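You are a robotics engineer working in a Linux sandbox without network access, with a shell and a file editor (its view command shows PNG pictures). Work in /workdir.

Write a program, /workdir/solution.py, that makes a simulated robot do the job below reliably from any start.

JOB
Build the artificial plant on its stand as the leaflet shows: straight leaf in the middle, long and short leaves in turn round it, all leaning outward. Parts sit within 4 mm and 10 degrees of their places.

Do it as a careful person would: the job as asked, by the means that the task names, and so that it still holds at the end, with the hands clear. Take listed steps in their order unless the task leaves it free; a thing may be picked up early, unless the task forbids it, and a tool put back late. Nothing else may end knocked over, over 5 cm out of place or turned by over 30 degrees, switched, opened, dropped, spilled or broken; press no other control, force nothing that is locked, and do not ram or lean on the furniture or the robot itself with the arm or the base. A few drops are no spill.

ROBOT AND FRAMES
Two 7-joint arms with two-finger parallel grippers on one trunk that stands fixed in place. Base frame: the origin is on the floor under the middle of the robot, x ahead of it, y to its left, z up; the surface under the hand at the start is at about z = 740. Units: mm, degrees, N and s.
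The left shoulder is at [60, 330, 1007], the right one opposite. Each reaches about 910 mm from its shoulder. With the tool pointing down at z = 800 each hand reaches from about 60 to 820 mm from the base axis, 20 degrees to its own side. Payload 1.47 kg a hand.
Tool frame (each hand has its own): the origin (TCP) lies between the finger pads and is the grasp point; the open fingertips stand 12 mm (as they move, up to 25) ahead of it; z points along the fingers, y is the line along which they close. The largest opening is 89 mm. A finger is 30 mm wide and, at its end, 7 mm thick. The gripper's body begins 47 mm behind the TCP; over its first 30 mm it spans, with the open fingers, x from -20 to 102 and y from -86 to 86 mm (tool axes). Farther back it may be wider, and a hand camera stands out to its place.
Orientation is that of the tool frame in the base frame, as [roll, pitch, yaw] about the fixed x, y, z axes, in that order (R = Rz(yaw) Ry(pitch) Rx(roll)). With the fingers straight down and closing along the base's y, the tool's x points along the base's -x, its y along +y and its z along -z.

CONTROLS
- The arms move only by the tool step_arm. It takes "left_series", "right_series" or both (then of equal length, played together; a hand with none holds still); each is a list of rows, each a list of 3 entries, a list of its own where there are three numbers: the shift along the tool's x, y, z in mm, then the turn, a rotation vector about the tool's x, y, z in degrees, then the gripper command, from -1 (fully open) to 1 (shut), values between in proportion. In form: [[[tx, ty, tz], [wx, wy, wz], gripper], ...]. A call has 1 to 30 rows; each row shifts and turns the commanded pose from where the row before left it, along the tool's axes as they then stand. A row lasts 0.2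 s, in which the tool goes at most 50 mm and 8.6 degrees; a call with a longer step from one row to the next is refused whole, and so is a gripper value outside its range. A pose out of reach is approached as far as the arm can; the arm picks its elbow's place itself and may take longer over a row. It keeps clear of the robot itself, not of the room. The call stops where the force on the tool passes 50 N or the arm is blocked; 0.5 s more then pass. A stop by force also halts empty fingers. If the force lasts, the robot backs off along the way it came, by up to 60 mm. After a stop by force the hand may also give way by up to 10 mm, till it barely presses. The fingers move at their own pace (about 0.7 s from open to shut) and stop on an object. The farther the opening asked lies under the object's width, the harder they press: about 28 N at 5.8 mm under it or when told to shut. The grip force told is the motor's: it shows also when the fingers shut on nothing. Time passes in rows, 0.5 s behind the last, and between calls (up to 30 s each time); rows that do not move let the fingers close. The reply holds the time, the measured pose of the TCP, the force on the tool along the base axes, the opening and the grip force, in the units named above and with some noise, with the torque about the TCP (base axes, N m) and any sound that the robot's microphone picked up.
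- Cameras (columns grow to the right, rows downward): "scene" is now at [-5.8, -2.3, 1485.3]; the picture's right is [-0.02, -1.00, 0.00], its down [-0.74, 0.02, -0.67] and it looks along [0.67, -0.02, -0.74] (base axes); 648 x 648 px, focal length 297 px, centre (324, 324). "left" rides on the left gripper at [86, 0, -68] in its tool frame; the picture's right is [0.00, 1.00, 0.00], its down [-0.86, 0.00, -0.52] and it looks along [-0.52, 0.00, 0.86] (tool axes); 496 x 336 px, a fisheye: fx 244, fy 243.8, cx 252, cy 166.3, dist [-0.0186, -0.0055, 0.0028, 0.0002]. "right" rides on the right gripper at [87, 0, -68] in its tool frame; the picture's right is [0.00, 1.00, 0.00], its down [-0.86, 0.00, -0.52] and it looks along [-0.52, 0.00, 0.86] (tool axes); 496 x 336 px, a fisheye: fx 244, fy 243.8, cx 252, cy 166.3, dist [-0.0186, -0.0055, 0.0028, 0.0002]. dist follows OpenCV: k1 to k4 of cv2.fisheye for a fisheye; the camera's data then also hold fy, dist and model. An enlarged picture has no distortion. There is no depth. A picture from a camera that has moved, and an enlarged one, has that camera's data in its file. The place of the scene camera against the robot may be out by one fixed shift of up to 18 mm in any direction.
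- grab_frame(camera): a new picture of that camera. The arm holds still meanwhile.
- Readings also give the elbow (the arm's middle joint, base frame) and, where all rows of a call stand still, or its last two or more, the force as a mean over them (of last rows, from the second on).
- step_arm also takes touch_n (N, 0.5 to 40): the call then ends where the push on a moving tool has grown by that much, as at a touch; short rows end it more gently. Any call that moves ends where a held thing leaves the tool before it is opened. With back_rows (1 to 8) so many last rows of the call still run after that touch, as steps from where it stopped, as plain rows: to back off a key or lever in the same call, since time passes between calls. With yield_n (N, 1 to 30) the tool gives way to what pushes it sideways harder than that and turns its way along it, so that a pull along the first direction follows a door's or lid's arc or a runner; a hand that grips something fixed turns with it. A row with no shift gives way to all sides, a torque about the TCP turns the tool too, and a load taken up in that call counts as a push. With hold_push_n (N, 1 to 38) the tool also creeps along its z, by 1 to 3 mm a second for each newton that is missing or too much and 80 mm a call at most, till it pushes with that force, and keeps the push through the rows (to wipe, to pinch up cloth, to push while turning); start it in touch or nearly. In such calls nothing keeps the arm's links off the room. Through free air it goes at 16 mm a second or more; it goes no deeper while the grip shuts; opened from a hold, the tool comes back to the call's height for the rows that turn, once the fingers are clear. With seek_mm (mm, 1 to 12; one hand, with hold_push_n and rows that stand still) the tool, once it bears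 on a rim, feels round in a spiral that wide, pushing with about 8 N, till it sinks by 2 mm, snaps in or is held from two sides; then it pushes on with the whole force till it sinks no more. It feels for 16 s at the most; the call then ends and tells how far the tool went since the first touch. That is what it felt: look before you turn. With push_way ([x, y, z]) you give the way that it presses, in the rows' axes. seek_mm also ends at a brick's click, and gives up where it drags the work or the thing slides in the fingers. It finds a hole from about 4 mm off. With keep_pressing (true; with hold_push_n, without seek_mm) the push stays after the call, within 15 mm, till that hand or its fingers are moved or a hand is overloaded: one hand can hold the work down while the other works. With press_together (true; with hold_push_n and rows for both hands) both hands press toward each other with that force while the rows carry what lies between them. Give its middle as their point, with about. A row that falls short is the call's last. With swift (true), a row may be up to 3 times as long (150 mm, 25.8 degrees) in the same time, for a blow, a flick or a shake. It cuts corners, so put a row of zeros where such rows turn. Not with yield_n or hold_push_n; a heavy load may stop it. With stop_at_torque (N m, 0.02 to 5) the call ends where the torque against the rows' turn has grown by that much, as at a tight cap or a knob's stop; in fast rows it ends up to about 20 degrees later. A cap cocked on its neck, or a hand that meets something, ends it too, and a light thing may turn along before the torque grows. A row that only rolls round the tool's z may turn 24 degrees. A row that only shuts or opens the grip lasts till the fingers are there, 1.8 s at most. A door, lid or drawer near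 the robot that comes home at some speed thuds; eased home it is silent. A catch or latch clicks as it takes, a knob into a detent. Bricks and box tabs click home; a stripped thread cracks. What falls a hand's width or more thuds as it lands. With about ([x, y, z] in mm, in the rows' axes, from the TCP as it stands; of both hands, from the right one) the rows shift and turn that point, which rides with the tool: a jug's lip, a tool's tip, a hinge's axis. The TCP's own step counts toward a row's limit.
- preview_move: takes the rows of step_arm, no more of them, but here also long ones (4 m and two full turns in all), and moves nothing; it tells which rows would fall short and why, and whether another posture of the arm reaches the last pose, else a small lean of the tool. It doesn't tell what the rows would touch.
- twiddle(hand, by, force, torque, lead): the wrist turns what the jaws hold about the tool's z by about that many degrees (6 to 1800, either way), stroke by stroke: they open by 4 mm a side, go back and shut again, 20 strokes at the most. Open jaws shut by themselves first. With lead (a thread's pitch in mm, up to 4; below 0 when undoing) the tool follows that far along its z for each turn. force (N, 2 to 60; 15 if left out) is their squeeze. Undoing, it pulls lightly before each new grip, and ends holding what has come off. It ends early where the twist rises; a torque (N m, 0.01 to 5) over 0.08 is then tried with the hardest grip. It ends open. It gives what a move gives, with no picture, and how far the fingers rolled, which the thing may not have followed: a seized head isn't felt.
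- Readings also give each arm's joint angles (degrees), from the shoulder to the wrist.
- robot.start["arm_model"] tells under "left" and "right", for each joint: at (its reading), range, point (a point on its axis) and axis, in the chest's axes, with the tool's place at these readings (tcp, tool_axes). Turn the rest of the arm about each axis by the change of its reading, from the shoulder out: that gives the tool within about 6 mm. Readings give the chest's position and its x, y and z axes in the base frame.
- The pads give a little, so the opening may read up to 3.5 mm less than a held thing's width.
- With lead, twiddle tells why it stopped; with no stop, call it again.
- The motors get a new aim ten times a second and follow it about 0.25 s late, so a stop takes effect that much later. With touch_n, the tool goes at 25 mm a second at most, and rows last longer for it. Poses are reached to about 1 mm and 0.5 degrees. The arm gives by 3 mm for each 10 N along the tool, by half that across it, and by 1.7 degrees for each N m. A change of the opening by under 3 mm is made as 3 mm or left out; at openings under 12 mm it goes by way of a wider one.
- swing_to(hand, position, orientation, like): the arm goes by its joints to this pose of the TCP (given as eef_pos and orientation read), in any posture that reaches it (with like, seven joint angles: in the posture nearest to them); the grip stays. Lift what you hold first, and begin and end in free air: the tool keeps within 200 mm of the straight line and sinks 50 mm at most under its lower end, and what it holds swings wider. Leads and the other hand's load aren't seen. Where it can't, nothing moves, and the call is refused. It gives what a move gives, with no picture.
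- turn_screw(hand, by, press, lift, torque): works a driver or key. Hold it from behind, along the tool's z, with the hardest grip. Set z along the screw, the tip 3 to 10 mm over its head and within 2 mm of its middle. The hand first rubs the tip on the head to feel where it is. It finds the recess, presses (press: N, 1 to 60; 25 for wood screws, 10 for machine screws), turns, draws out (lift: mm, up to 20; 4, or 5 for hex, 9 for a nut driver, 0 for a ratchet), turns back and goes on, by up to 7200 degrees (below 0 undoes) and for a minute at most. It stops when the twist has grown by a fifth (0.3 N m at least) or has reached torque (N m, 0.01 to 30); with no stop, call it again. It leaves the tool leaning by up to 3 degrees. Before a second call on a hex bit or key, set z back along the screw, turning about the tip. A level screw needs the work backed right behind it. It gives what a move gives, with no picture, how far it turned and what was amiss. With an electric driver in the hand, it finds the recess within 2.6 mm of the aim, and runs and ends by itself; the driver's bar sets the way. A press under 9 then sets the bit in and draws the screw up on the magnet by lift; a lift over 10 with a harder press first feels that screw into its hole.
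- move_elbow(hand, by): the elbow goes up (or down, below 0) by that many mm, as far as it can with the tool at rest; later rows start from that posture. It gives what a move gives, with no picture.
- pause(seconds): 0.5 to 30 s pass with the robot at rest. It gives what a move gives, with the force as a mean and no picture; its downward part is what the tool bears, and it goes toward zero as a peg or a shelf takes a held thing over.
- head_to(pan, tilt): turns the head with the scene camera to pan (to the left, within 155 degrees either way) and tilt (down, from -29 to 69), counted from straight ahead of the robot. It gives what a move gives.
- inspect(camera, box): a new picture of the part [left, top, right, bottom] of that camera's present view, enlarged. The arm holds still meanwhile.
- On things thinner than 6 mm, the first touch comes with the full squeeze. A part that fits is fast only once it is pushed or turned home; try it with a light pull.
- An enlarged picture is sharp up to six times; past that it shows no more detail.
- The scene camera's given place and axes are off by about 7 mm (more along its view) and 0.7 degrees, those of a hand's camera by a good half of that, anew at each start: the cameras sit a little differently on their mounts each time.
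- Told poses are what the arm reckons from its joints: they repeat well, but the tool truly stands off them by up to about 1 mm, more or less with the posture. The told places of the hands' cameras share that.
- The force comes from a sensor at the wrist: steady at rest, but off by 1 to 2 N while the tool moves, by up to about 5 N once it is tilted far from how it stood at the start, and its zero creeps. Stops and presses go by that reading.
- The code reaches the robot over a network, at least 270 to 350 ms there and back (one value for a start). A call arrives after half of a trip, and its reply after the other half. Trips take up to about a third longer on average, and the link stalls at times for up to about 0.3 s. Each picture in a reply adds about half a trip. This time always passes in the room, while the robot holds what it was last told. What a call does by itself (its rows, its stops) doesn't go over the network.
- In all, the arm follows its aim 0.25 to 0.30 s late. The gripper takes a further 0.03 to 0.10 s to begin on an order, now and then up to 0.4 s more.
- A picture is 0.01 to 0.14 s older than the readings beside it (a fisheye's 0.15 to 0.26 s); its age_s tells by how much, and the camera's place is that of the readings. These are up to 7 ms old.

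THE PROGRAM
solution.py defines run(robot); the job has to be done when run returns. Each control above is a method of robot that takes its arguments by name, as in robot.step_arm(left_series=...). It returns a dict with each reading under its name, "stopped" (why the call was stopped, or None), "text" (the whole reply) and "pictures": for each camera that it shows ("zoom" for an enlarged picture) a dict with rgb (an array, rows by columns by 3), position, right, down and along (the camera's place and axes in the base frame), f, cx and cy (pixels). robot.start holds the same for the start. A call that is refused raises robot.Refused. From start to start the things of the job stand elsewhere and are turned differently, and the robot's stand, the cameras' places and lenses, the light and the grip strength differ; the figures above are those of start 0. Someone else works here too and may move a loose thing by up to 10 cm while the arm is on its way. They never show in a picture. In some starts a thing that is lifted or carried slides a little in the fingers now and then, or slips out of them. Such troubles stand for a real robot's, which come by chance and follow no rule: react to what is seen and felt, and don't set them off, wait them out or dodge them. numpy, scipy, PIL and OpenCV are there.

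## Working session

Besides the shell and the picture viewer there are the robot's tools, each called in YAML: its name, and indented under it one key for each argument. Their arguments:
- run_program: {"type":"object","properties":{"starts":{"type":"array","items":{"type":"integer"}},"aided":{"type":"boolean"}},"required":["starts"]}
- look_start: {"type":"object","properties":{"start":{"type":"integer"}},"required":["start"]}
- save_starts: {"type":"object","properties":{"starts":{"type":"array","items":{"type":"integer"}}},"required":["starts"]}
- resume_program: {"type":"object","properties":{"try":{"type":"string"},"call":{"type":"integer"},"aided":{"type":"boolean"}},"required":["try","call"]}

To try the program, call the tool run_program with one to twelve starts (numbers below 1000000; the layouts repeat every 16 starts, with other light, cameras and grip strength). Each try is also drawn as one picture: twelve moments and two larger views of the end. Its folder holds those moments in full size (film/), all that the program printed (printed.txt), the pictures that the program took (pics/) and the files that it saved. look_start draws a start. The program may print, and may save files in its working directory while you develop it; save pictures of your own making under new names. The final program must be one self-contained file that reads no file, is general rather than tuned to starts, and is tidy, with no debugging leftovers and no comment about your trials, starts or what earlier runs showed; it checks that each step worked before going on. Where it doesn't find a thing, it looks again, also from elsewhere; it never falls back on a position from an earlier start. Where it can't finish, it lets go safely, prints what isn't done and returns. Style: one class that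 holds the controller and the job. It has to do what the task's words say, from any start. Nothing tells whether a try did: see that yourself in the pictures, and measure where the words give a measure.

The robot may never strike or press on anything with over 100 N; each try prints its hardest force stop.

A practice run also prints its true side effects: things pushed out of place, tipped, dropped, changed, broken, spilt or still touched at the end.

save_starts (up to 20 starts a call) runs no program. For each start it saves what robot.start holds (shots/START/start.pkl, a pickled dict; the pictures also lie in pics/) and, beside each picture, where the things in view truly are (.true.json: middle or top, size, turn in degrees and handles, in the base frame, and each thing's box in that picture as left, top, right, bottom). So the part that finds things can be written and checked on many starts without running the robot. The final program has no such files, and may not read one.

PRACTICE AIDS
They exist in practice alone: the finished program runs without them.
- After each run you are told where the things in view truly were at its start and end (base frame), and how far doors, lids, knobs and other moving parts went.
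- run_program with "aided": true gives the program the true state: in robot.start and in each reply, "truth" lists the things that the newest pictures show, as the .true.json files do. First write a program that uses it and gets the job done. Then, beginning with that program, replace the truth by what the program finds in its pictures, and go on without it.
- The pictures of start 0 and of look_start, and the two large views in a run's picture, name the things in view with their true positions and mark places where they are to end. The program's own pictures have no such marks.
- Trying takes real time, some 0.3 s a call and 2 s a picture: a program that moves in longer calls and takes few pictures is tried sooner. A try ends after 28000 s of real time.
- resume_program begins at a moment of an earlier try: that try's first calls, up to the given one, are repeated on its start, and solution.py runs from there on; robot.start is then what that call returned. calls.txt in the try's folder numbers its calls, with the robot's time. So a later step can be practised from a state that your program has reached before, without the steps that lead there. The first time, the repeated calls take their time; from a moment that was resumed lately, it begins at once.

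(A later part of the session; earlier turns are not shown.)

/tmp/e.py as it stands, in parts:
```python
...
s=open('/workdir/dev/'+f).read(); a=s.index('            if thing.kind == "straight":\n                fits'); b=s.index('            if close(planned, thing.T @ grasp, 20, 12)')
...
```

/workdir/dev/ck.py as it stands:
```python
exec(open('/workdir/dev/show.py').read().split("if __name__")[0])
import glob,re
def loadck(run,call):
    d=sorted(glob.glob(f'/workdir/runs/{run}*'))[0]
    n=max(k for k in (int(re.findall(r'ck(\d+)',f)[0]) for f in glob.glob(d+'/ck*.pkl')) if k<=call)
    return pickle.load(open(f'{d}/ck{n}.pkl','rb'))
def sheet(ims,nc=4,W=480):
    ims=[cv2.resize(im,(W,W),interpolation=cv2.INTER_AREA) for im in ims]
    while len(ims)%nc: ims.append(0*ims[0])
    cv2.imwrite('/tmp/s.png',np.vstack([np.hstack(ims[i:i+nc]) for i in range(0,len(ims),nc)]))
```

run_program:
  starts: [32,44,34,39,46,42,41,22,31,43]

```text
start 32: the program ran to its end; ended at 2133 s after 838 calls; force stops 0; side effects: none; picture: runs/021_start32/film.png
truly, at the start (base frame, mm): three-legged plant stand middle [705.0, -63.0, 774.0], turned -90.0 degrees; clay pot middle [679.0, 103.0, 789.0], turned 15.0 degrees; cement weight middle [525.0, 340.0, 766.0], turned -4.0 degrees; pebble disc middle [537.0, -179.0, 761.0], turned 92.0 degrees; long leaf middle [713.0, -238.0, 748.0], turned -25.0 degrees; short leaf middle [664.0, 306.0, 751.0], turned 99.0 degrees; long leaf middle [681.0, -372.0, 746.0], turned -32.0 degrees; short leaf middle [919.0, 213.0, 751.0], turned 178.0 degrees; long leaf middle [759.0, -462.0, 748.0], turned -108.0 degrees; short leaf middle [487.0, 29.0, 751.0], turned 87.0 degrees; straight leaf middle [900.0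, -493.0, 745.0], turned -32.0 degrees; long leaf rack middle [775.0, -320.0, 754.0], turned -90.0 degrees
truly, at the end (base frame, mm): three-legged plant stand middle [345.0, 5.0, 774.0], turned -111.0 degrees; clay pot middle [356.0, 1.0, 830.0], turned -46.0 degrees; cement weight middle [357.0, 1.0, 813.0], turned -18.0 degrees; pebble disc middle [357.0, 1.0, 864.0], turned 68.0 degrees; long leaf middle [305.0, 21.0, 936.0], turned -112.0 degrees; short leaf middle [348.0, 59.0, 914.0], turned -172.0 degrees; long leaf middle [400.0, 35.0, 936.0], turned 128.0 degrees; short leaf middle [411.0, -21.0, 914.0], turned 68.0 degrees; long leaf middle [364.0, -54.0, 936.0], turned 8.0 degrees; short leaf middle [311.0, -35.0, 914.0], turned -52.0 degrees; straight leaf middle [356.0, 1.0, 967.0], turned 128.0 degrees
Looking again: the weight has moved.
The plant is built.

start 44: the program ran to its end; ended at 1731 s after 679 calls; force stops 0; side effects: none; picture: runs/021_start44/film.png
truly, at the start (base frame, mm): three-legged plant stand middle [615.0, 10.0, 774.0], turned 38.0 degrees; clay pot middle [620.0, 190.0, 789.0], turned -90.0 degrees; cement weight middle [750.0, 436.0, 766.0], turned -111.0 degrees; pebble disc middle [445.0, -195.0, 761.0], turned 149.0 degrees; long leaf middle [651.0, -161.0, 748.0], turned -53.0 degrees; short leaf middle [582.0, 334.0, 751.0], turned -147.0 degrees; long leaf middle [672.0, -221.0, 749.0], turned 0.0 degrees; short leaf middle [855.0, 217.0, 814.0], turned 94.0 degrees; long leaf middle [614.0, -329.0, 748.0], turned 154.0 degrees; short leaf middle [859.0, 162.0, 814.0], turned 94.0 degrees; straight leaf middle [725.0, -353.0, 849.0], turned -90.0 degrees; long leaf rack middle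 [725.0, -270.0, 754.0], turned -90.0 degrees
truly, at the end (base frame, mm): three-legged plant stand middle [354.0, -11.0, 774.0], turned 18.0 degrees; clay pot middle [349.0, -1.0, 830.0], turned -148.0 degrees; cement weight middle [347.0, 0.0, 813.0], turned -146.0 degrees; pebble disc middle [348.0, 0.0, 864.0], turned 137.0 degrees; long leaf middle [297.0, 11.0, 936.0], turned -103.0 degrees; short leaf middle [331.0, 56.0, 914.0], turned -163.0 degrees; long leaf middle [386.0, 40.0, 936.0], turned 137.0 degrees; short leaf middle [309.0, -43.0, 914.0], turned -43.0 degrees; long leaf middle [365.0, -53.0, 936.0], turned 17.0 degrees; short leaf middle [405.0, -13.0, 914.0], turned 77.0 degrees; straight leaf middle [348.0, 0.0, 967.0], turned 17.0 degrees
The plant is built.

start 34: the program ran to its end; ended at 2544 s after 856 calls; force stops 0; side effects: none; picture: runs/021_start34/film.png
truly, at the start (base frame, mm): three-legged plant stand middle [676.0, -33.0, 774.0], turned 144.0 degrees; clay pot middle [620.0, 190.0, 789.0], turned -90.0 degrees; cement weight middle [559.0, 357.0, 766.0], turned -159.0 degrees; pebble disc middle [525.0, -225.0, 761.0], turned -174.0 degrees; long leaf middle [480.0, 28.0, 748.0], turned -19.0 degrees; short leaf middle [742.0, 427.0, 751.0], turned 173.0 degrees; long leaf middle [787.0, -216.0, 746.0], turned 175.0 degrees; short leaf middle [773.0, 235.0, 814.0], turned 90.0 degrees; long leaf middle [693.0, -367.0, 755.0], turned -155.0 degrees; short leaf middle [701.0, 144.0, 751.0], turned 18.0 degrees; straight leaf middle [790.0, -396.0, 745.0], turned 120.0 degrees; short leaf rack middle [755.0, 235.0, 754.0], turned -90.0 degrees
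truly, at the end (base frame, mm): three-legged plant stand middle [360.0, 12.0, 774.0], turned 124.0 degrees; clay pot middle [349.0, 5.0, 830.0], turned -163.0 degrees; cement weight middle [347.0, 5.0, 813.0], turned -165.0 degrees; pebble disc middle [348.0, 6.0, 864.0], turned -116.0 degrees; long leaf middle [298.0, 30.0, 936.0], turned -116.0 degrees; short leaf middle [400.0, -20.0, 914.0], turned 64.0 degrees; long leaf middle [763.0, -264.0, 746.0], turned 178.0 degrees; short leaf middle [301.0, -26.0, 914.0], turned -56.0 degrees; long leaf middle [393.0, 36.0, 936.0], turned 124.0 degrees; short leaf middle [344.0, 64.0, 914.0], turned -176.0 degrees; straight leaf middle [792.0, -394.0, 745.0], turned 123.0 degrees
Looking again: the long leaf 1 cannot be gripped or pushed where it lies.
Looking again: the long leaf 1 cannot be gripped or pushed where it lies.
Not done: long, straight.

start 39: the program ran to its end; ended at 1662 s after 645 calls; force stops 0; side effects: none; picture: runs/021_start39/film.png
truly, at the start (base frame, mm): three-legged plant stand middle [709.0, 43.0, 774.0], turned 88.0 degrees; clay pot middle [488.0, 130.0, 789.0], turned -106.0 degrees; cement weight middle [541.0, 385.0, 766.0], turned -68.0 degrees; pebble disc middle [462.0, -66.0, 761.0], turned -77.0 degrees; long leaf middle [740.0, -188.0, 836.0], turned 90.0 degrees; short leaf middle [871.0, 377.0, 751.0], turned -178.0 degrees; long leaf middle [512.0, -275.0, 748.0], turned -26.0 degrees; short leaf middle [739.0, 201.0, 751.0], turned 148.0 degrees; long leaf middle [650.0, -382.0, 748.0], turned -173.0 degrees; short leaf middle [669.0, -211.0, 751.0], turned -15.0 degrees; straight leaf middle [758.0, -329.0, 770.0], turned 94.0 degrees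; short leaf rack middle [701.0, 293.0, 754.0], turned -103.0 degrees; long leaf rack middle [725.0, -270.0, 754.0], turned -90.0 degrees
truly, at the end (base frame, mm): three-legged plant stand middle [362.0, 3.0, 774.0], turned 108.0 degrees; clay pot middle [350.0, -1.0, 830.0], turned -129.0 degrees; cement weight middle [350.0, -1.0, 813.0], turned -153.0 degrees; pebble disc middle [350.0, 0.0, 864.0], turned -12.0 degrees; long leaf middle [403.0, 16.0, 936.0], turned 108.0 degrees; short leaf middle [296.0, -17.0, 914.0], turned -73.0 degrees; long leaf middle [338.0, -55.0, 936.0], turned -12.0 degrees; short leaf middle [362.0, 57.0, 914.0], turned 168.0 degrees; long leaf middle [309.0, 37.0, 936.0], turned -132.0 degrees; short leaf middle [393.0, -40.0, 914.0], turned 48.0 degrees; straight leaf middle [350.0, 0.0, 967.0], turned -12.0 degrees
The plant is built.

start 46: the program ran to its end; ended at 2111 s after 848 calls; force stops 0; side effects: none; picture: runs/021_start46/film.png
truly, at the start (base frame, mm): three-legged plant stand middle [588.0, 28.0, 774.0], turned -38.0 degrees; clay pot middle [616.0, 230.0, 789.0], turned -90.0 degrees; cement weight middle [458.0, 292.0, 766.0], turned 58.0 degrees; pebble disc middle [541.0, -155.0, 761.0], turned 88.0 degrees; long leaf middle [773.0, -58.0, 748.0], turned -168.0 degrees; short leaf middle [653.0, 380.0, 751.0], turned -37.0 degrees; long leaf middle [615.0, -306.0, 750.0], turned 133.0 degrees; short leaf middle [779.0, 324.0, 814.0], turned 80.0 degrees; long leaf middle [513.0, -260.0, 748.0], turned -91.0 degrees; short leaf middle [761.0, 134.0, 751.0], turned 121.0 degrees; straight leaf middle [558.0, -365.0, 745.0], turned -19.0 degrees; long leaf rack middle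 [724.0, -229.0, 754.0], turned -100.0 degrees
truly, at the end (base frame, mm): three-legged plant stand middle [347.0, -10.0, 774.0], turned -18.0 degrees; clay pot middle [349.0, 2.0, 830.0], turned -180.0 degrees; cement weight middle [347.0, 2.0, 813.0], turned 37.0 degrees; pebble disc middle [348.0, 2.0, 864.0], turned 42.0 degrees; long leaf middle [310.0, 43.0, 936.0], turned -138.0 degrees; short leaf middle [366.0, 57.0, 914.0], turned 162.0 degrees; long leaf middle [332.0, -51.0, 936.0], turned -18.0 degrees; short leaf middle [291.0, -10.0, 914.0], turned -78.0 degrees; long leaf middle [402.0, 13.0, 936.0], turned 102.0 degrees; short leaf middle [386.0, -41.0, 914.0], turned 42.0 degrees; straight leaf middle [348.0, 2.0, 967.0], turned -18.0 degrees
Looking again: the short leaf 3 is not where it was thought to be.
The plant is built.

start 42: the program ran to its end; ended at 1801 s after 725 calls; force stops 0; side effects: none; picture: runs/021_start42/film.png
truly, at the start (base frame, mm): three-legged plant stand middle [647.0, 100.0, 774.0], turned -90.0 degrees; clay pot middle [626.0, 263.0, 789.0], turned -170.0 degrees; cement weight middle [558.0, 463.0, 766.0], turned -51.0 degrees; pebble disc middle [543.0, -73.0, 761.0], turned 29.0 degrees; long leaf middle [551.0, 82.0, 748.0], turned 62.0 degrees; short leaf middle [753.0, 465.0, 751.0], turned 83.0 degrees; long leaf middle [698.0, -55.0, 766.0], turned -99.0 degrees; short leaf middle [779.0, 362.0, 814.0], turned 94.0 degrees; long leaf middle [628.0, -212.0, 746.0], turned -5.0 degrees; short leaf middle [769.0, 87.0, 751.0], turned 158.0 degrees; straight leaf middle [720.0, -386.0, 745.0], turned 129.0 degrees
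truly, at the end (base frame, mm): three-legged plant stand middle [337.0, 0.0, 774.0], turned -90.0 degrees; clay pot middle [350.0, -1.0, 830.0], turned 133.0 degrees; cement weight middle [350.0, 0.0, 813.0], turned -77.0 degrees; pebble disc middle [349.0, -1.0, 864.0], turned 30.0 degrees; long leaf middle [294.0, -1.0, 936.0], turned -90.0 degrees; short leaf middle [321.0, -52.0, 914.0], turned -30.0 degrees; long leaf middle [377.0, -49.0, 936.0], turned 30.0 degrees; short leaf middle [408.0, -1.0, 914.0], turned 90.0 degrees; long leaf middle [377.0, 47.0, 936.0], turned 150.0 degrees; short leaf middle [320.0, 49.0, 914.0], turned -150.0 degrees; straight leaf middle [349.0, -2.0, 967.0], turned 150.0 degrees
Looking again: the stand slipped out.
The plant is built.

start 41: the program ran to its end; ended at 1728 s after 678 calls; force stops 0; side effects: none; picture: runs/021_start41/film.png
truly, at the start (base frame, mm): three-legged plant stand middle [528.0, 74.0, 774.0], turned 13.0 degrees; clay pot middle [544.0, 321.0, 789.0], turned -159.0 degrees; cement weight middle [590.0, 522.0, 766.0], turned -179.0 degrees; pebble disc middle [536.0, -115.0, 761.0], turned 2.0 degrees; long leaf middle [676.0, 77.0, 748.0], turned 164.0 degrees; short leaf middle [740.0, 523.0, 751.0], turned -74.0 degrees; long leaf middle [788.0, -126.0, 748.0], turned -11.0 degrees; short leaf middle [773.0, 335.0, 814.0], turned 90.0 degrees; long leaf middle [634.0, -266.0, 748.0], turned -144.0 degrees; short leaf middle [761.0, 123.0, 751.0], turned -47.0 degrees; straight leaf middle [654.0, -339.0, 745.0], turned -121.0 degrees; short leaf rack middle [755.0, 335.0, 754.0], turned -90.0 degrees
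truly, at the end (base frame, mm): three-legged plant stand middle [357.0, -11.0, 774.0], turned 32.0 degrees; clay pot middle [351.0, -1.0, 830.0], turned -168.0 degrees; cement weight middle [349.0, -1.0, 813.0], turned 121.0 degrees; pebble disc middle [352.0, -1.0, 864.0], turned -28.0 degrees; long leaf middle [296.0, -3.0, 936.0], turned -88.0 degrees; short leaf middle [321.0, 49.0, 914.0], turned -148.0 degrees; long leaf middle [378.0, 48.0, 936.0], turned 152.0 degrees; short leaf middle [324.0, -51.0, 914.0], turned -28.0 degrees; long leaf middle [381.0, -48.0, 936.0], turned 32.0 degrees; short leaf middle [410.0, 2.0, 914.0], turned 92.0 degrees; straight leaf middle [351.0, -1.0, 967.0], turned 32.0 degrees
The plant is built.

start 22: the program ran to its end; ended at 1955 s after 807 calls; force stops 0; side effects: none; picture: runs/021_start22/film.png
truly, at the start (base frame, mm): three-legged plant stand middle [650.0, -103.0, 774.0], turned -92.0 degrees; clay pot middle [574.0, 53.0, 789.0], turned 4.0 degrees; cement weight middle [576.0, 230.0, 766.0], turned -50.0 degrees; pebble disc middle [465.0, -228.0, 761.0], turned 48.0 degrees; long leaf middle [646.0, -209.0, 746.0], turned -140.0 degrees; short leaf middle [749.0, 255.0, 751.0], turned 72.0 degrees; long leaf middle [717.0, -391.0, 836.0], turned 85.0 degrees; short leaf middle [699.0, 118.0, 751.0], turned -17.0 degrees; long leaf middle [522.0, -401.0, 746.0], turned -56.0 degrees; short leaf middle [744.0, -49.0, 745.0], turned -11.0 degrees; straight leaf middle [571.0, -462.0, 745.0], turned 151.0 degrees; long leaf rack middle [700.0, -417.0, 754.0], turned -95.0 degrees; short leaf rack middle [755.0, 135.0, 754.0], turned -90.0 degrees
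truly, at the end (base frame, mm): three-legged plant stand middle [338.0, 5.0, 774.0], turned -112.0 degrees; clay pot middle [349.0, 2.0, 830.0], turned -54.0 degrees; cement weight middle [351.0, 3.0, 813.0], turned -41.0 degrees; pebble disc middle [349.0, 3.0, 864.0], turned 9.0 degrees; long leaf middle [392.0, 38.0, 936.0], turned 129.0 degrees; short leaf middle [305.0, -32.0, 914.0], turned -51.0 degrees; long leaf middle [358.0, -51.0, 936.0], turned 9.0 degrees; short leaf middle [341.0, 61.0, 914.0], turned -172.0 degrees; long leaf middle [298.0, 23.0, 936.0], turned -111.0 degrees; short leaf middle [404.0, -19.0, 914.0], turned 68.0 degrees; straight leaf middle [349.0, 4.0, 967.0], turned 8.0 degrees
Looking again: the long leaf 1 was not brought to the other hand.
Looking again: the straight leaf 1 was not brought to the other hand.
The plant is built.

start 31: the program ran to its end; ended at 1819 s after 741 calls; force stops 0; side effects: none; picture: runs/021_start31/film.png
truly, at the start (base frame, mm): three-legged plant stand middle [517.0, 102.0, 774.0], turned 145.0 degrees; clay pot middle [528.0, 357.0, 789.0], turned -94.0 degrees; cement weight middle [585.0, 563.0, 766.0], turned -91.0 degrees; pebble disc middle [472.0, -95.0, 761.0], turned 61.0 degrees; long leaf middle [670.0, -100.0, 748.0], turned 176.0 degrees; short leaf middle [659.0, 391.0, 751.0], turned -20.0 degrees; long leaf middle [772.0, -161.0, 836.0], turned 92.0 degrees; short leaf middle [697.0, 378.0, 751.0], turned -7.0 degrees; long leaf middle [811.0, -250.0, 762.0], turned 91.0 degrees; short leaf middle [735.0, 197.0, 751.0], turned 76.0 degrees; straight leaf middle [622.0, -311.0, 745.0], turned -9.0 degrees; long leaf rack middle [758.0, -189.0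, 754.0], turned -88.0 degrees
truly, at the end (base frame, mm): three-legged plant stand middle [362.0, 25.0, 774.0], turned 125.0 degrees; clay pot middle [352.0, 18.0, 830.0], turned -121.0 degrees; cement weight middle [353.0, 19.0, 813.0], turned 135.0 degrees; pebble disc middle [352.0, 18.0, 864.0], turned 64.0 degrees; long leaf middle [356.0, -37.0, 936.0], turned 4.0 degrees; short leaf middle [348.0, 75.0, 914.0], turned -176.0 degrees; long leaf middle [304.0, 41.0, 936.0], turned -116.0 degrees; short leaf middle [305.0, -15.0, 914.0], turned -56.0 degrees; long leaf middle [398.0, 48.0, 936.0], turned 124.0 degrees; short leaf middle [403.0, -8.0, 914.0], turned 64.0 degrees; straight leaf middle [352.0, 18.0, 967.0], turned 124.0 degrees
Looking again: the weight has moved.
Looking again: the short leaf 2 was not brought to the other hand.
The plant is built.

start 43: the program ran to its end; ended at 1649 s after 696 calls; force stops 0; side effects: none; picture: runs/021_start43/film.png
truly, at the start (base frame, mm): three-legged plant stand middle [647.0, 0.0, 774.0], turned -90.0 degrees; clay pot middle [561.0, 162.0, 789.0], turned 1.0 degrees; cement weight middle [474.0, 309.0, 766.0], turned 130.0 degrees; pebble disc middle [444.0, -78.0, 761.0], turned 77.0 degrees; long leaf middle [778.0, -152.0, 748.0], turned 17.0 degrees; short leaf middle [797.0, 361.0, 751.0], turned 87.0 degrees; long leaf middle [598.0, -226.0, 748.0], turned -8.0 degrees; short leaf middle [777.0, 244.0, 814.0], turned 99.0 degrees; long leaf middle [740.0, -298.0, 836.0], turned 90.0 degrees; short leaf middle [706.0, 204.0, 751.0], turned 3.0 degrees; straight leaf middle [578.0, -372.0, 745.0], turned -59.0 degrees; long leaf rack middle [725.0, -270.0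, 754.0], turned -90.0 degrees
truly, at the end (base frame, mm): three-legged plant stand middle [337.0, -4.0, 774.0], turned -70.0 degrees; clay pot middle [350.0, 1.0, 830.0], turned 8.0 degrees; cement weight middle [351.0, 3.0, 813.0], turned 67.0 degrees; pebble disc middle [350.0, 1.0, 864.0], turned 109.0 degrees; long leaf middle [391.0, -35.0, 936.0], turned 49.0 degrees; short leaf middle [307.0, 39.0, 914.0], turned -131.0 degrees; long leaf middle [298.0, -17.0, 936.0], turned -71.0 degrees; short leaf middle [340.0, -55.0, 914.0], turned -11.0 degrees; long leaf middle [360.0, 55.0, 936.0], turned 169.0 degrees; short leaf middle [405.0, 20.0, 914.0], turned 109.0 degrees; straight leaf middle [350.0, 1.0, 967.0], turned 169.0 degrees
Looking again: the fingers met something on their way to the short leaf 3.
The plant is built.
```

```bash
cd /workdir; dev/lg 021_start34 | grep "^rack \[\|TROUBLE\|== survey\|^grasp long\|^push" | cut -c1-150 | tail -32; dev/lg 021_start34 | grep "^leaf 0.54 0" | tail -3
```

```text
== survey [0] @ 0
rack [222. 57.] [ 723.2 -271.5 740. ] 89.82 0.41
rack [168. 54.] [752.5 234.7 740. ] 90.05 0.37
== survey [70] @ 70
rack [225. 60.] [ 723.4 -269.3 740. ] 89.76 0.36
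rack [171. 54.] [752.8 234.6 740. ] 89.81 0.35
grasp long leaf 2 left 1.83 29.00 [ 0.2 0.6 -0.8] [ 58.2 45.3 0. 78.9 -28.8 82.9 -40.5]
push long leaf 1 [ 780.5 -244.7 776.1] [ 15.3 -58. 0. ] [ 0.2 -0. -1. ] [ 12.3 -44.7 0. ] [ 7.3 53.3 0. 64.3 -2.5 51.8 -90.3]
push long leaf 1 [ 818.6 -313.8 766.1] [-16.8 36.3 -0. ] [ 0.3 -0. -1. ] [-4.6 14.3 0. ] [ 1.9 57.4 0. 61.3 -4.2 44. -67.1]
grasp long leaf 3 right 2.88 29.00 [ 0.2 0.6 -0.8] [-25.7 48.5 0. 75.3 43.6 69.9 11.2]
push long leaf 1 [ 776.7 -286.9 780.4] [ 5.1 -29.6 0. ] [ 0.1 0. -1. ] [ 2.9 -16. 0. ] [ 3.4 53.3 0. 62.9 0.3 55.7 -33. ]
push long leaf 1 [ 811. -306.1 767.1] [-9.3 17.7 -0. ] [ 0.3 0.1 -1. ] [-1.2 6.8 0. ] [ 0.3 56.9 0. 61.4 8.9 46.5 32.6]
push long leaf 1 [ 796.5 -309.5 767.8] [-21.3 56.1 -0. ] [ 0.2 0.1 -1. ] [-10.1 46.9 0. ] [ 0.4 53.6 0. 66.7 7.6 45.4 -5.5]
push long leaf 1 [ 775.8 -163.2 766.6] [ -0.1 -10. -0. ] [ 0.2 0.1 -1. ] [ 0.4 -3.2 0. ] [12.3 58.1 0. 57.1 3.6 55.4 25.8]
push long leaf 1 [ 785.5 -165.5 767. ] [-4. -9.1 -0. ] [ 0.2 0.1 -1. ] [ 0.3 -3.6 0. ] [ 12.4 58. 0. 57.9 2.2 52. -52.6]
push long leaf 1 [ 803.1 -274.6 765.9] [-3. -9.5 -0. ] [ 0.2 -0. -1. ] [-2.1 -4.6 0. ] [ 4.7 57.9 0. 58.6 -2.2 50.9 -92.2]
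push long leaf 1 [ 795.8 -207.5 767.3] [-4.6 -8.9 -0. ] [ 0.3 0. -1. ] [-0.2 -3.4 0. ] [ 9.7 55.8 0. 62.9 -1.7 46.5 55.9]
push long leaf 1 [ 775.1 -165. 767. ] [-1.1 -9.9 -0. ] [ 0.2 0.1 -1. ] [ 0.4 -3. 0. ] [ 12.9 55.7 0. 61.9 0.8 51.1 -167.1]
push long leaf 1 [ 789.2 -225.6 767.7] [-8.3 5.6 -0. ] [ 0.3 0.1 -1. ] [ 1.5 11. 0. ] [ 7.7 52.5 0. 69.3 3.3 42.4 126.8]
push long leaf 1 [ 779. -368.7 768.9] [40.5 57.1 0. ] [ 0.4 -0. -0.9] [27.3 51.1 0. ] [ -2.9 44.8 0. 86.4 -3.1 25.3 -20.1]
push long leaf 1 [ 799.9 -275.6 767.1] [-20.1 22.3 -0. ] [ 0.2 -0. -1. ] [-8.6 19.8 0. ] [ 4.7 56.8 0. 60.3 -2.5 50.4 13.1]
push long leaf 1 [ 789.9 -268.2 768.6] [-13.3 -37.7 -0. ] [ 0.4 0. -0.9] [-18.3 -37. 0. ] [ 5.1 47.4 0. 81.6 -4.3 27.9 -2.5]
TROUBLE the long leaf 1 cannot be gripped or pushed where it lies @ 805
== survey [70] @ 809
rack [222. 60.] [ 722.4 -268.6 740. ] 90.56 0.48
rack [ 61. 171.] [762.1 230.8 740. ] 101.28 0.45
TROUBLE the long leaf 1 cannot be gripped or pushed where it lies @ 853
leaf 0.54 0 517 88 [ 755. -246. 767.] [ 0. 1. -0.] 5 long 0.56
leaf 0.54 0 2757 1554 [ 766. -256. 757.] [0. 1. 0.] 0 None 0
leaf 0.54 0 1203 808 [ 765. -255. 779.] [-0.1 -1. 0. ] 2 long 0.59
```

```bash
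cd /workdir; for d in runs/021*; do echo -n "${d##*start}: "; grep -h "^planted" $d/log.txt | sed 's/planted //' | python -c "
import sys,re
o=[]
for l in sys.stdin:
    f=[list(map(float,m.split())) for m in re.findall(r'\[([-\d. ]+)\]',l)]
    f.sort(reverse=True); o.append('%s %.2f z%.1f a%.0f'%(l[:2],*f[0])+('' if len(f)<2 or l[:2]=='st' else '/%.2f'%f[1][0]))
print(' | '.join(o))"; done | cut -c1-330; grep -h -A12 "^== review" runs/021_start4[1-4]/log.txt | grep -c refit; for s in 41 42; do dev/lg 021_start$s | awk '/== review/{f=1} f' | grep refit | cut -c7- | tr '\n' ';'; echo; done
```

```text
22: sh 0.35 z2.4 a6/0.01 | sh 0.52 z0.7 a2/0.02 | sh 0.40 z0.8 a3 | lo 0.53 z1.4 a5/0.01 | lo 0.03 z-2.3 a4/0.00 | st 0.02 z-1.8 a2 | lo 0.41 z2.5 a2/0.01 | lo 0.48 z-0.5 a3 | st 0.03 z-1.0 a2 | st 0.49 z0.2 a4 | sh 0.54 z0.4 a4
31: sh 0.58 z-0.0 a2/0.02 | sh 0.56 z0.6 a1/0.02 | sh 0.01 z-3.2 a2 | lo 0.01 z6.7 a4/0.01 | st 0.01 z0.8 a4 | sh 0.45 z0.7 a4 | lo 0.51 z-0.7 a8/0.01 | lo 0.49 z1.1 a6/0.01 | lo 0.41 z0.5 a2 | st 0.68 z1.3 a0
32: sh 0.53 z1.1 a4/0.02 | sh 0.40 z1.0 a4/0.01 | sh 0.61 z0.5 a2 | lo 0.51 z-0.0 a7/0.03 | lo 0.39 z2.4 a3/0.03 | lo 0.52 z-0.4 a8 | st 0.49 z-0.1 a3
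34: sh 0.59 z1.2 a4/0.02 | lo 0.02 z-0.2 a2/0.02 | sh 0.59 z0.5 a2/0.02 | lo 0.05 z-5.9 a2/0.03 | sh 0.45 z1.1 a4 | lo 0.03 z-5.2 a3/0.02 | lo 0.37 z1.5 a4/0.03 | lo 0.59 z0.8 a3/0.01 | lo 0.02 z4.3 a3 | st 0.03 z1.8 a1
39: sh 0.59 z0.4 a2/0.03 | sh 0.56 z0.2 a1/0.01 | sh 0.37 z0.5 a2 | lo 0.53 z-0.3 a4/0.01 | lo 0.37 z2.4 a3/0.01 | lo 0.54 z0.1 a8 | st 0.58 z-1.8 a1
41: sh 0.42 z1.7 a3/0.08 | sh 0.58 z1.0 a3/0.02 | sh 0.57 z1.1 a2 | lo 0.35 z5.0 a5/0.02 | lo 0.35 z3.3 a4/0.03 | lo 0.56 z0.7 a5/0.01 | lo 0.54 z1.2 a6 | st 0.55 z-0.5 a1
42: sh 0.42 z2.9 a6/0.04 | sh 0.55 z0.3 a2/0.03 | sh 0.50 z0.9 a2 | lo 0.37 z1.8 a4/0.02 | lo 0.42 z-0.4 a7/0.01 | lo 0.54 z-0.1 a6 | st 0.50 z0.5 a5 | sh 0.49 z1.5 a3
43: sh 0.43 z0.9 a2/0.05 | sh 0.64 z0.7 a5/0.01 | sh 0.05 z-6.3 a6 | lo 0.04 z-7.4 a4/0.02 | st 0.02 z-1.2 a5 | sh 0.54 z-0.8 a1 | lo 0.38 z4.2 a3/0.03 | lo 0.37 z3.5 a3/0.02 | lo 0.46 z0.2 a2/0.02 | lo 0.48 z0.6 a3 | st 0.63 z-0.8 a3
44: sh 0.51 z1.1 a3/0.03 | sh 0.57 z-0.4 a1/0.02 | sh 0.62 z0.6 a2 | lo 0.58 z-0.1 a3/0.02 | lo 0.58 z-0.4 a4/0.01 | lo 0.45 z2.8 a6 | st 0.72 z-0.4 a1
46: sh 0.55 z-0.2 a5/0.02 | lo 0.02 z-2.9 a2/0.02 | sh 0.64 z0.7 a2/0.02 | lo 0.04 z-5.6 a2/0.03 | sh 0.01 z-2.9 a5 | lo 0.01 z0.6 a1/0.01 | st 0.03 z4.2 a4 | sh 0.44 z1.6 a2 | lo 0.33 z1.6 a6/0.03 | lo 0.47 z-0.0 a7/0.02 | lo 0.54 z-0.3 a3 | st 0.66 z0.5 a1
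1
short leaf 1 3 0.58 [ 0. 0.1 -0.6] 1.25;short leaf 3 3 0.49 [ 0.2 -0.2 0.5] 4.74;short leaf 2 3 0.54 [ 0. -0. 0.3] 2.11;long leaf 2 3 0.48 [ 0.1 0.1 -3.9] 5.43;long leaf 3 3 0.59 [-0.1 -0.1 0.6] 6.49;long leaf 1 3 0.52 [-0.1 -0. -0.8] 4.30;straight leaf 1 3 0.63 [ 0.1 -0. 3.7] 0.95;
short leaf 1 3 0.53 [-0.1 -0. -0.9] 6.91;short leaf 3 3 0.47 [-0.2 0. 0.3] 1.71;short leaf 2 3 0.54 [-0.2 -0.1 0.5] 1.25;long leaf 2 3 0.53 [ 0.1 0.1 -2.6] 0.99;long leaf 1 3 0.49 [-0. 0.1 1.2] 7.81;long leaf 3 3 0.52 [ 0. -0.2 0.5] 6.91;straight leaf 1 3 0.51 [ 0. -0.1 1.3] 3.33;
```

```bash
cd /workdir; export OMP_NUM_THREADS=1 OPENBLAS_NUM_THREADS=1; dev/lg 021_start34 all | grep -B6 "^== push" | grep shot | awk '{printf "%s ", $3}'; echo; dev/lg 021_start41 all | grep -B6 "^planted long" | grep "shot\|planted" | cut -c1-60 | head -8; dev/lg 021_start43 all | grep -B6 "^planted long \[\[0.3" | grep "shot\|planted" | cut -c1-60 | head -8; cat /tmp/fitpush.py | head -30
```

```text
151 152 156 183 184 185 186 187 188 189 190 191 192 193 194 195 196 198 199 200 202 203 204 206 208 233 
 #458 shot 117 right
planted long [[0.02 -5.41 1.58] [0.35 5.02 4.98] [0.02 -3.44
 #461 shot 118 right
 #463 shot 119 right
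planted long [[0.03 2.63 3.24] [0.35 3.30 4.13] [0.02 -4.37 
 #537 shot 134 right
planted long [[0.01 -1.60 3.17] [0.56 0.72 4.78]]
 #604 shot 148 left
exec(open('/workdir/dev/ck.py').read())
data=pickle.load(open('/tmp/strokes.pkl','rb')); bad={1,8,14,17,18}
plane=np.array([1,1j,0])
def sim(kind,T,tool,sh,share,gyr,cone,thick):
    shape=SHAPES[kind]; centre=apply(T,midrib(kind,share)[:3,3]); rim=(apply(T,shape.cloud)[::3]-centre)@plane
    low=apply(tool,grid([-15,15],[0],[fingertip(0)])); low=low[low[:,2].argmin()] if np.ptp(low[:,2])>2 else low.mean(0)
    start=(low-centre)@plane; L=np.linalg.norm(sh); way=sh@plane/L; on=abs(rim-start).min()<10
    passed=1e3*on*(shape.cloud[::3,2]>20); shift,turn=0j,1+0j
    for step in range(1,int(L/2)+1):
        finger=(start+2*step*way-shift)/turn; arm=rim[(abs(rim-finger)+passed).argmin()]; normal=(arm-finger)/abs(arm-finger)
        force=gyr**2*way/turn+arm*(way/turn*arm.conjugate()).real
        force=normal*np.exp(1j*np.clip(np.angle(force/normal),-cone,cone)); spin=(force*arm.conjugate()).imag/gyr**2
        amount=max(thick-abs(arm-finger),0)/max(((force+1j*spin*arm)/normal).real,.5)
        shift,turn=shift+amount*force*turn,turn*np.exp(1j*amount*spin)
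    return pose(centre+level(np.array(shift)),np.angle(turn)*Z)@shifted(T,-centre)
res=[]
for par in grid([.05,.12,.2,.3],[25,35,50,70],[.3,.45,.7,1.],[9]):
    e=[]
    for i,(d,kind,T0,tool,sh,T1) in enumerate(data):
        if i in bad: continue
        T=sim(kind,T0,tool,sh,*par); e.append(np.mean([np.linalg.norm((apply(T,p)-apply(T1,p))[:2]) for p in (0*Z,60*Z)]))
    res.append((np.mean(e),par,np.round(e)))
res.sort(key=lambda r:r[0])
for r in res[:8]+[r for r in res if tuple(r[1][:3]) in((.2,35,.45),(.2,25,.45),(.2,70,.7))]: print(round(r[0],1),r[1]*[100,1,100,1],r[2])
```

```bash
cd /workdir; export OMP_NUM_THREADS=1 OPENBLAS_NUM_THREADS=1; python dev/show.py 021_start34 151+,152+,184+,196+ 420 4; cp /tmp/s.png /tmp/a.png; python dev/show.py 021_start41 116+,117+,118+,119+ 420 4; python -c "
import cv2,numpy as np
cv2.imwrite('/tmp/s.png',np.vstack([cv2.imread('/tmp/a.png'),cv2.imread('/tmp/s.png')]))"
```

```text
(no output)
```

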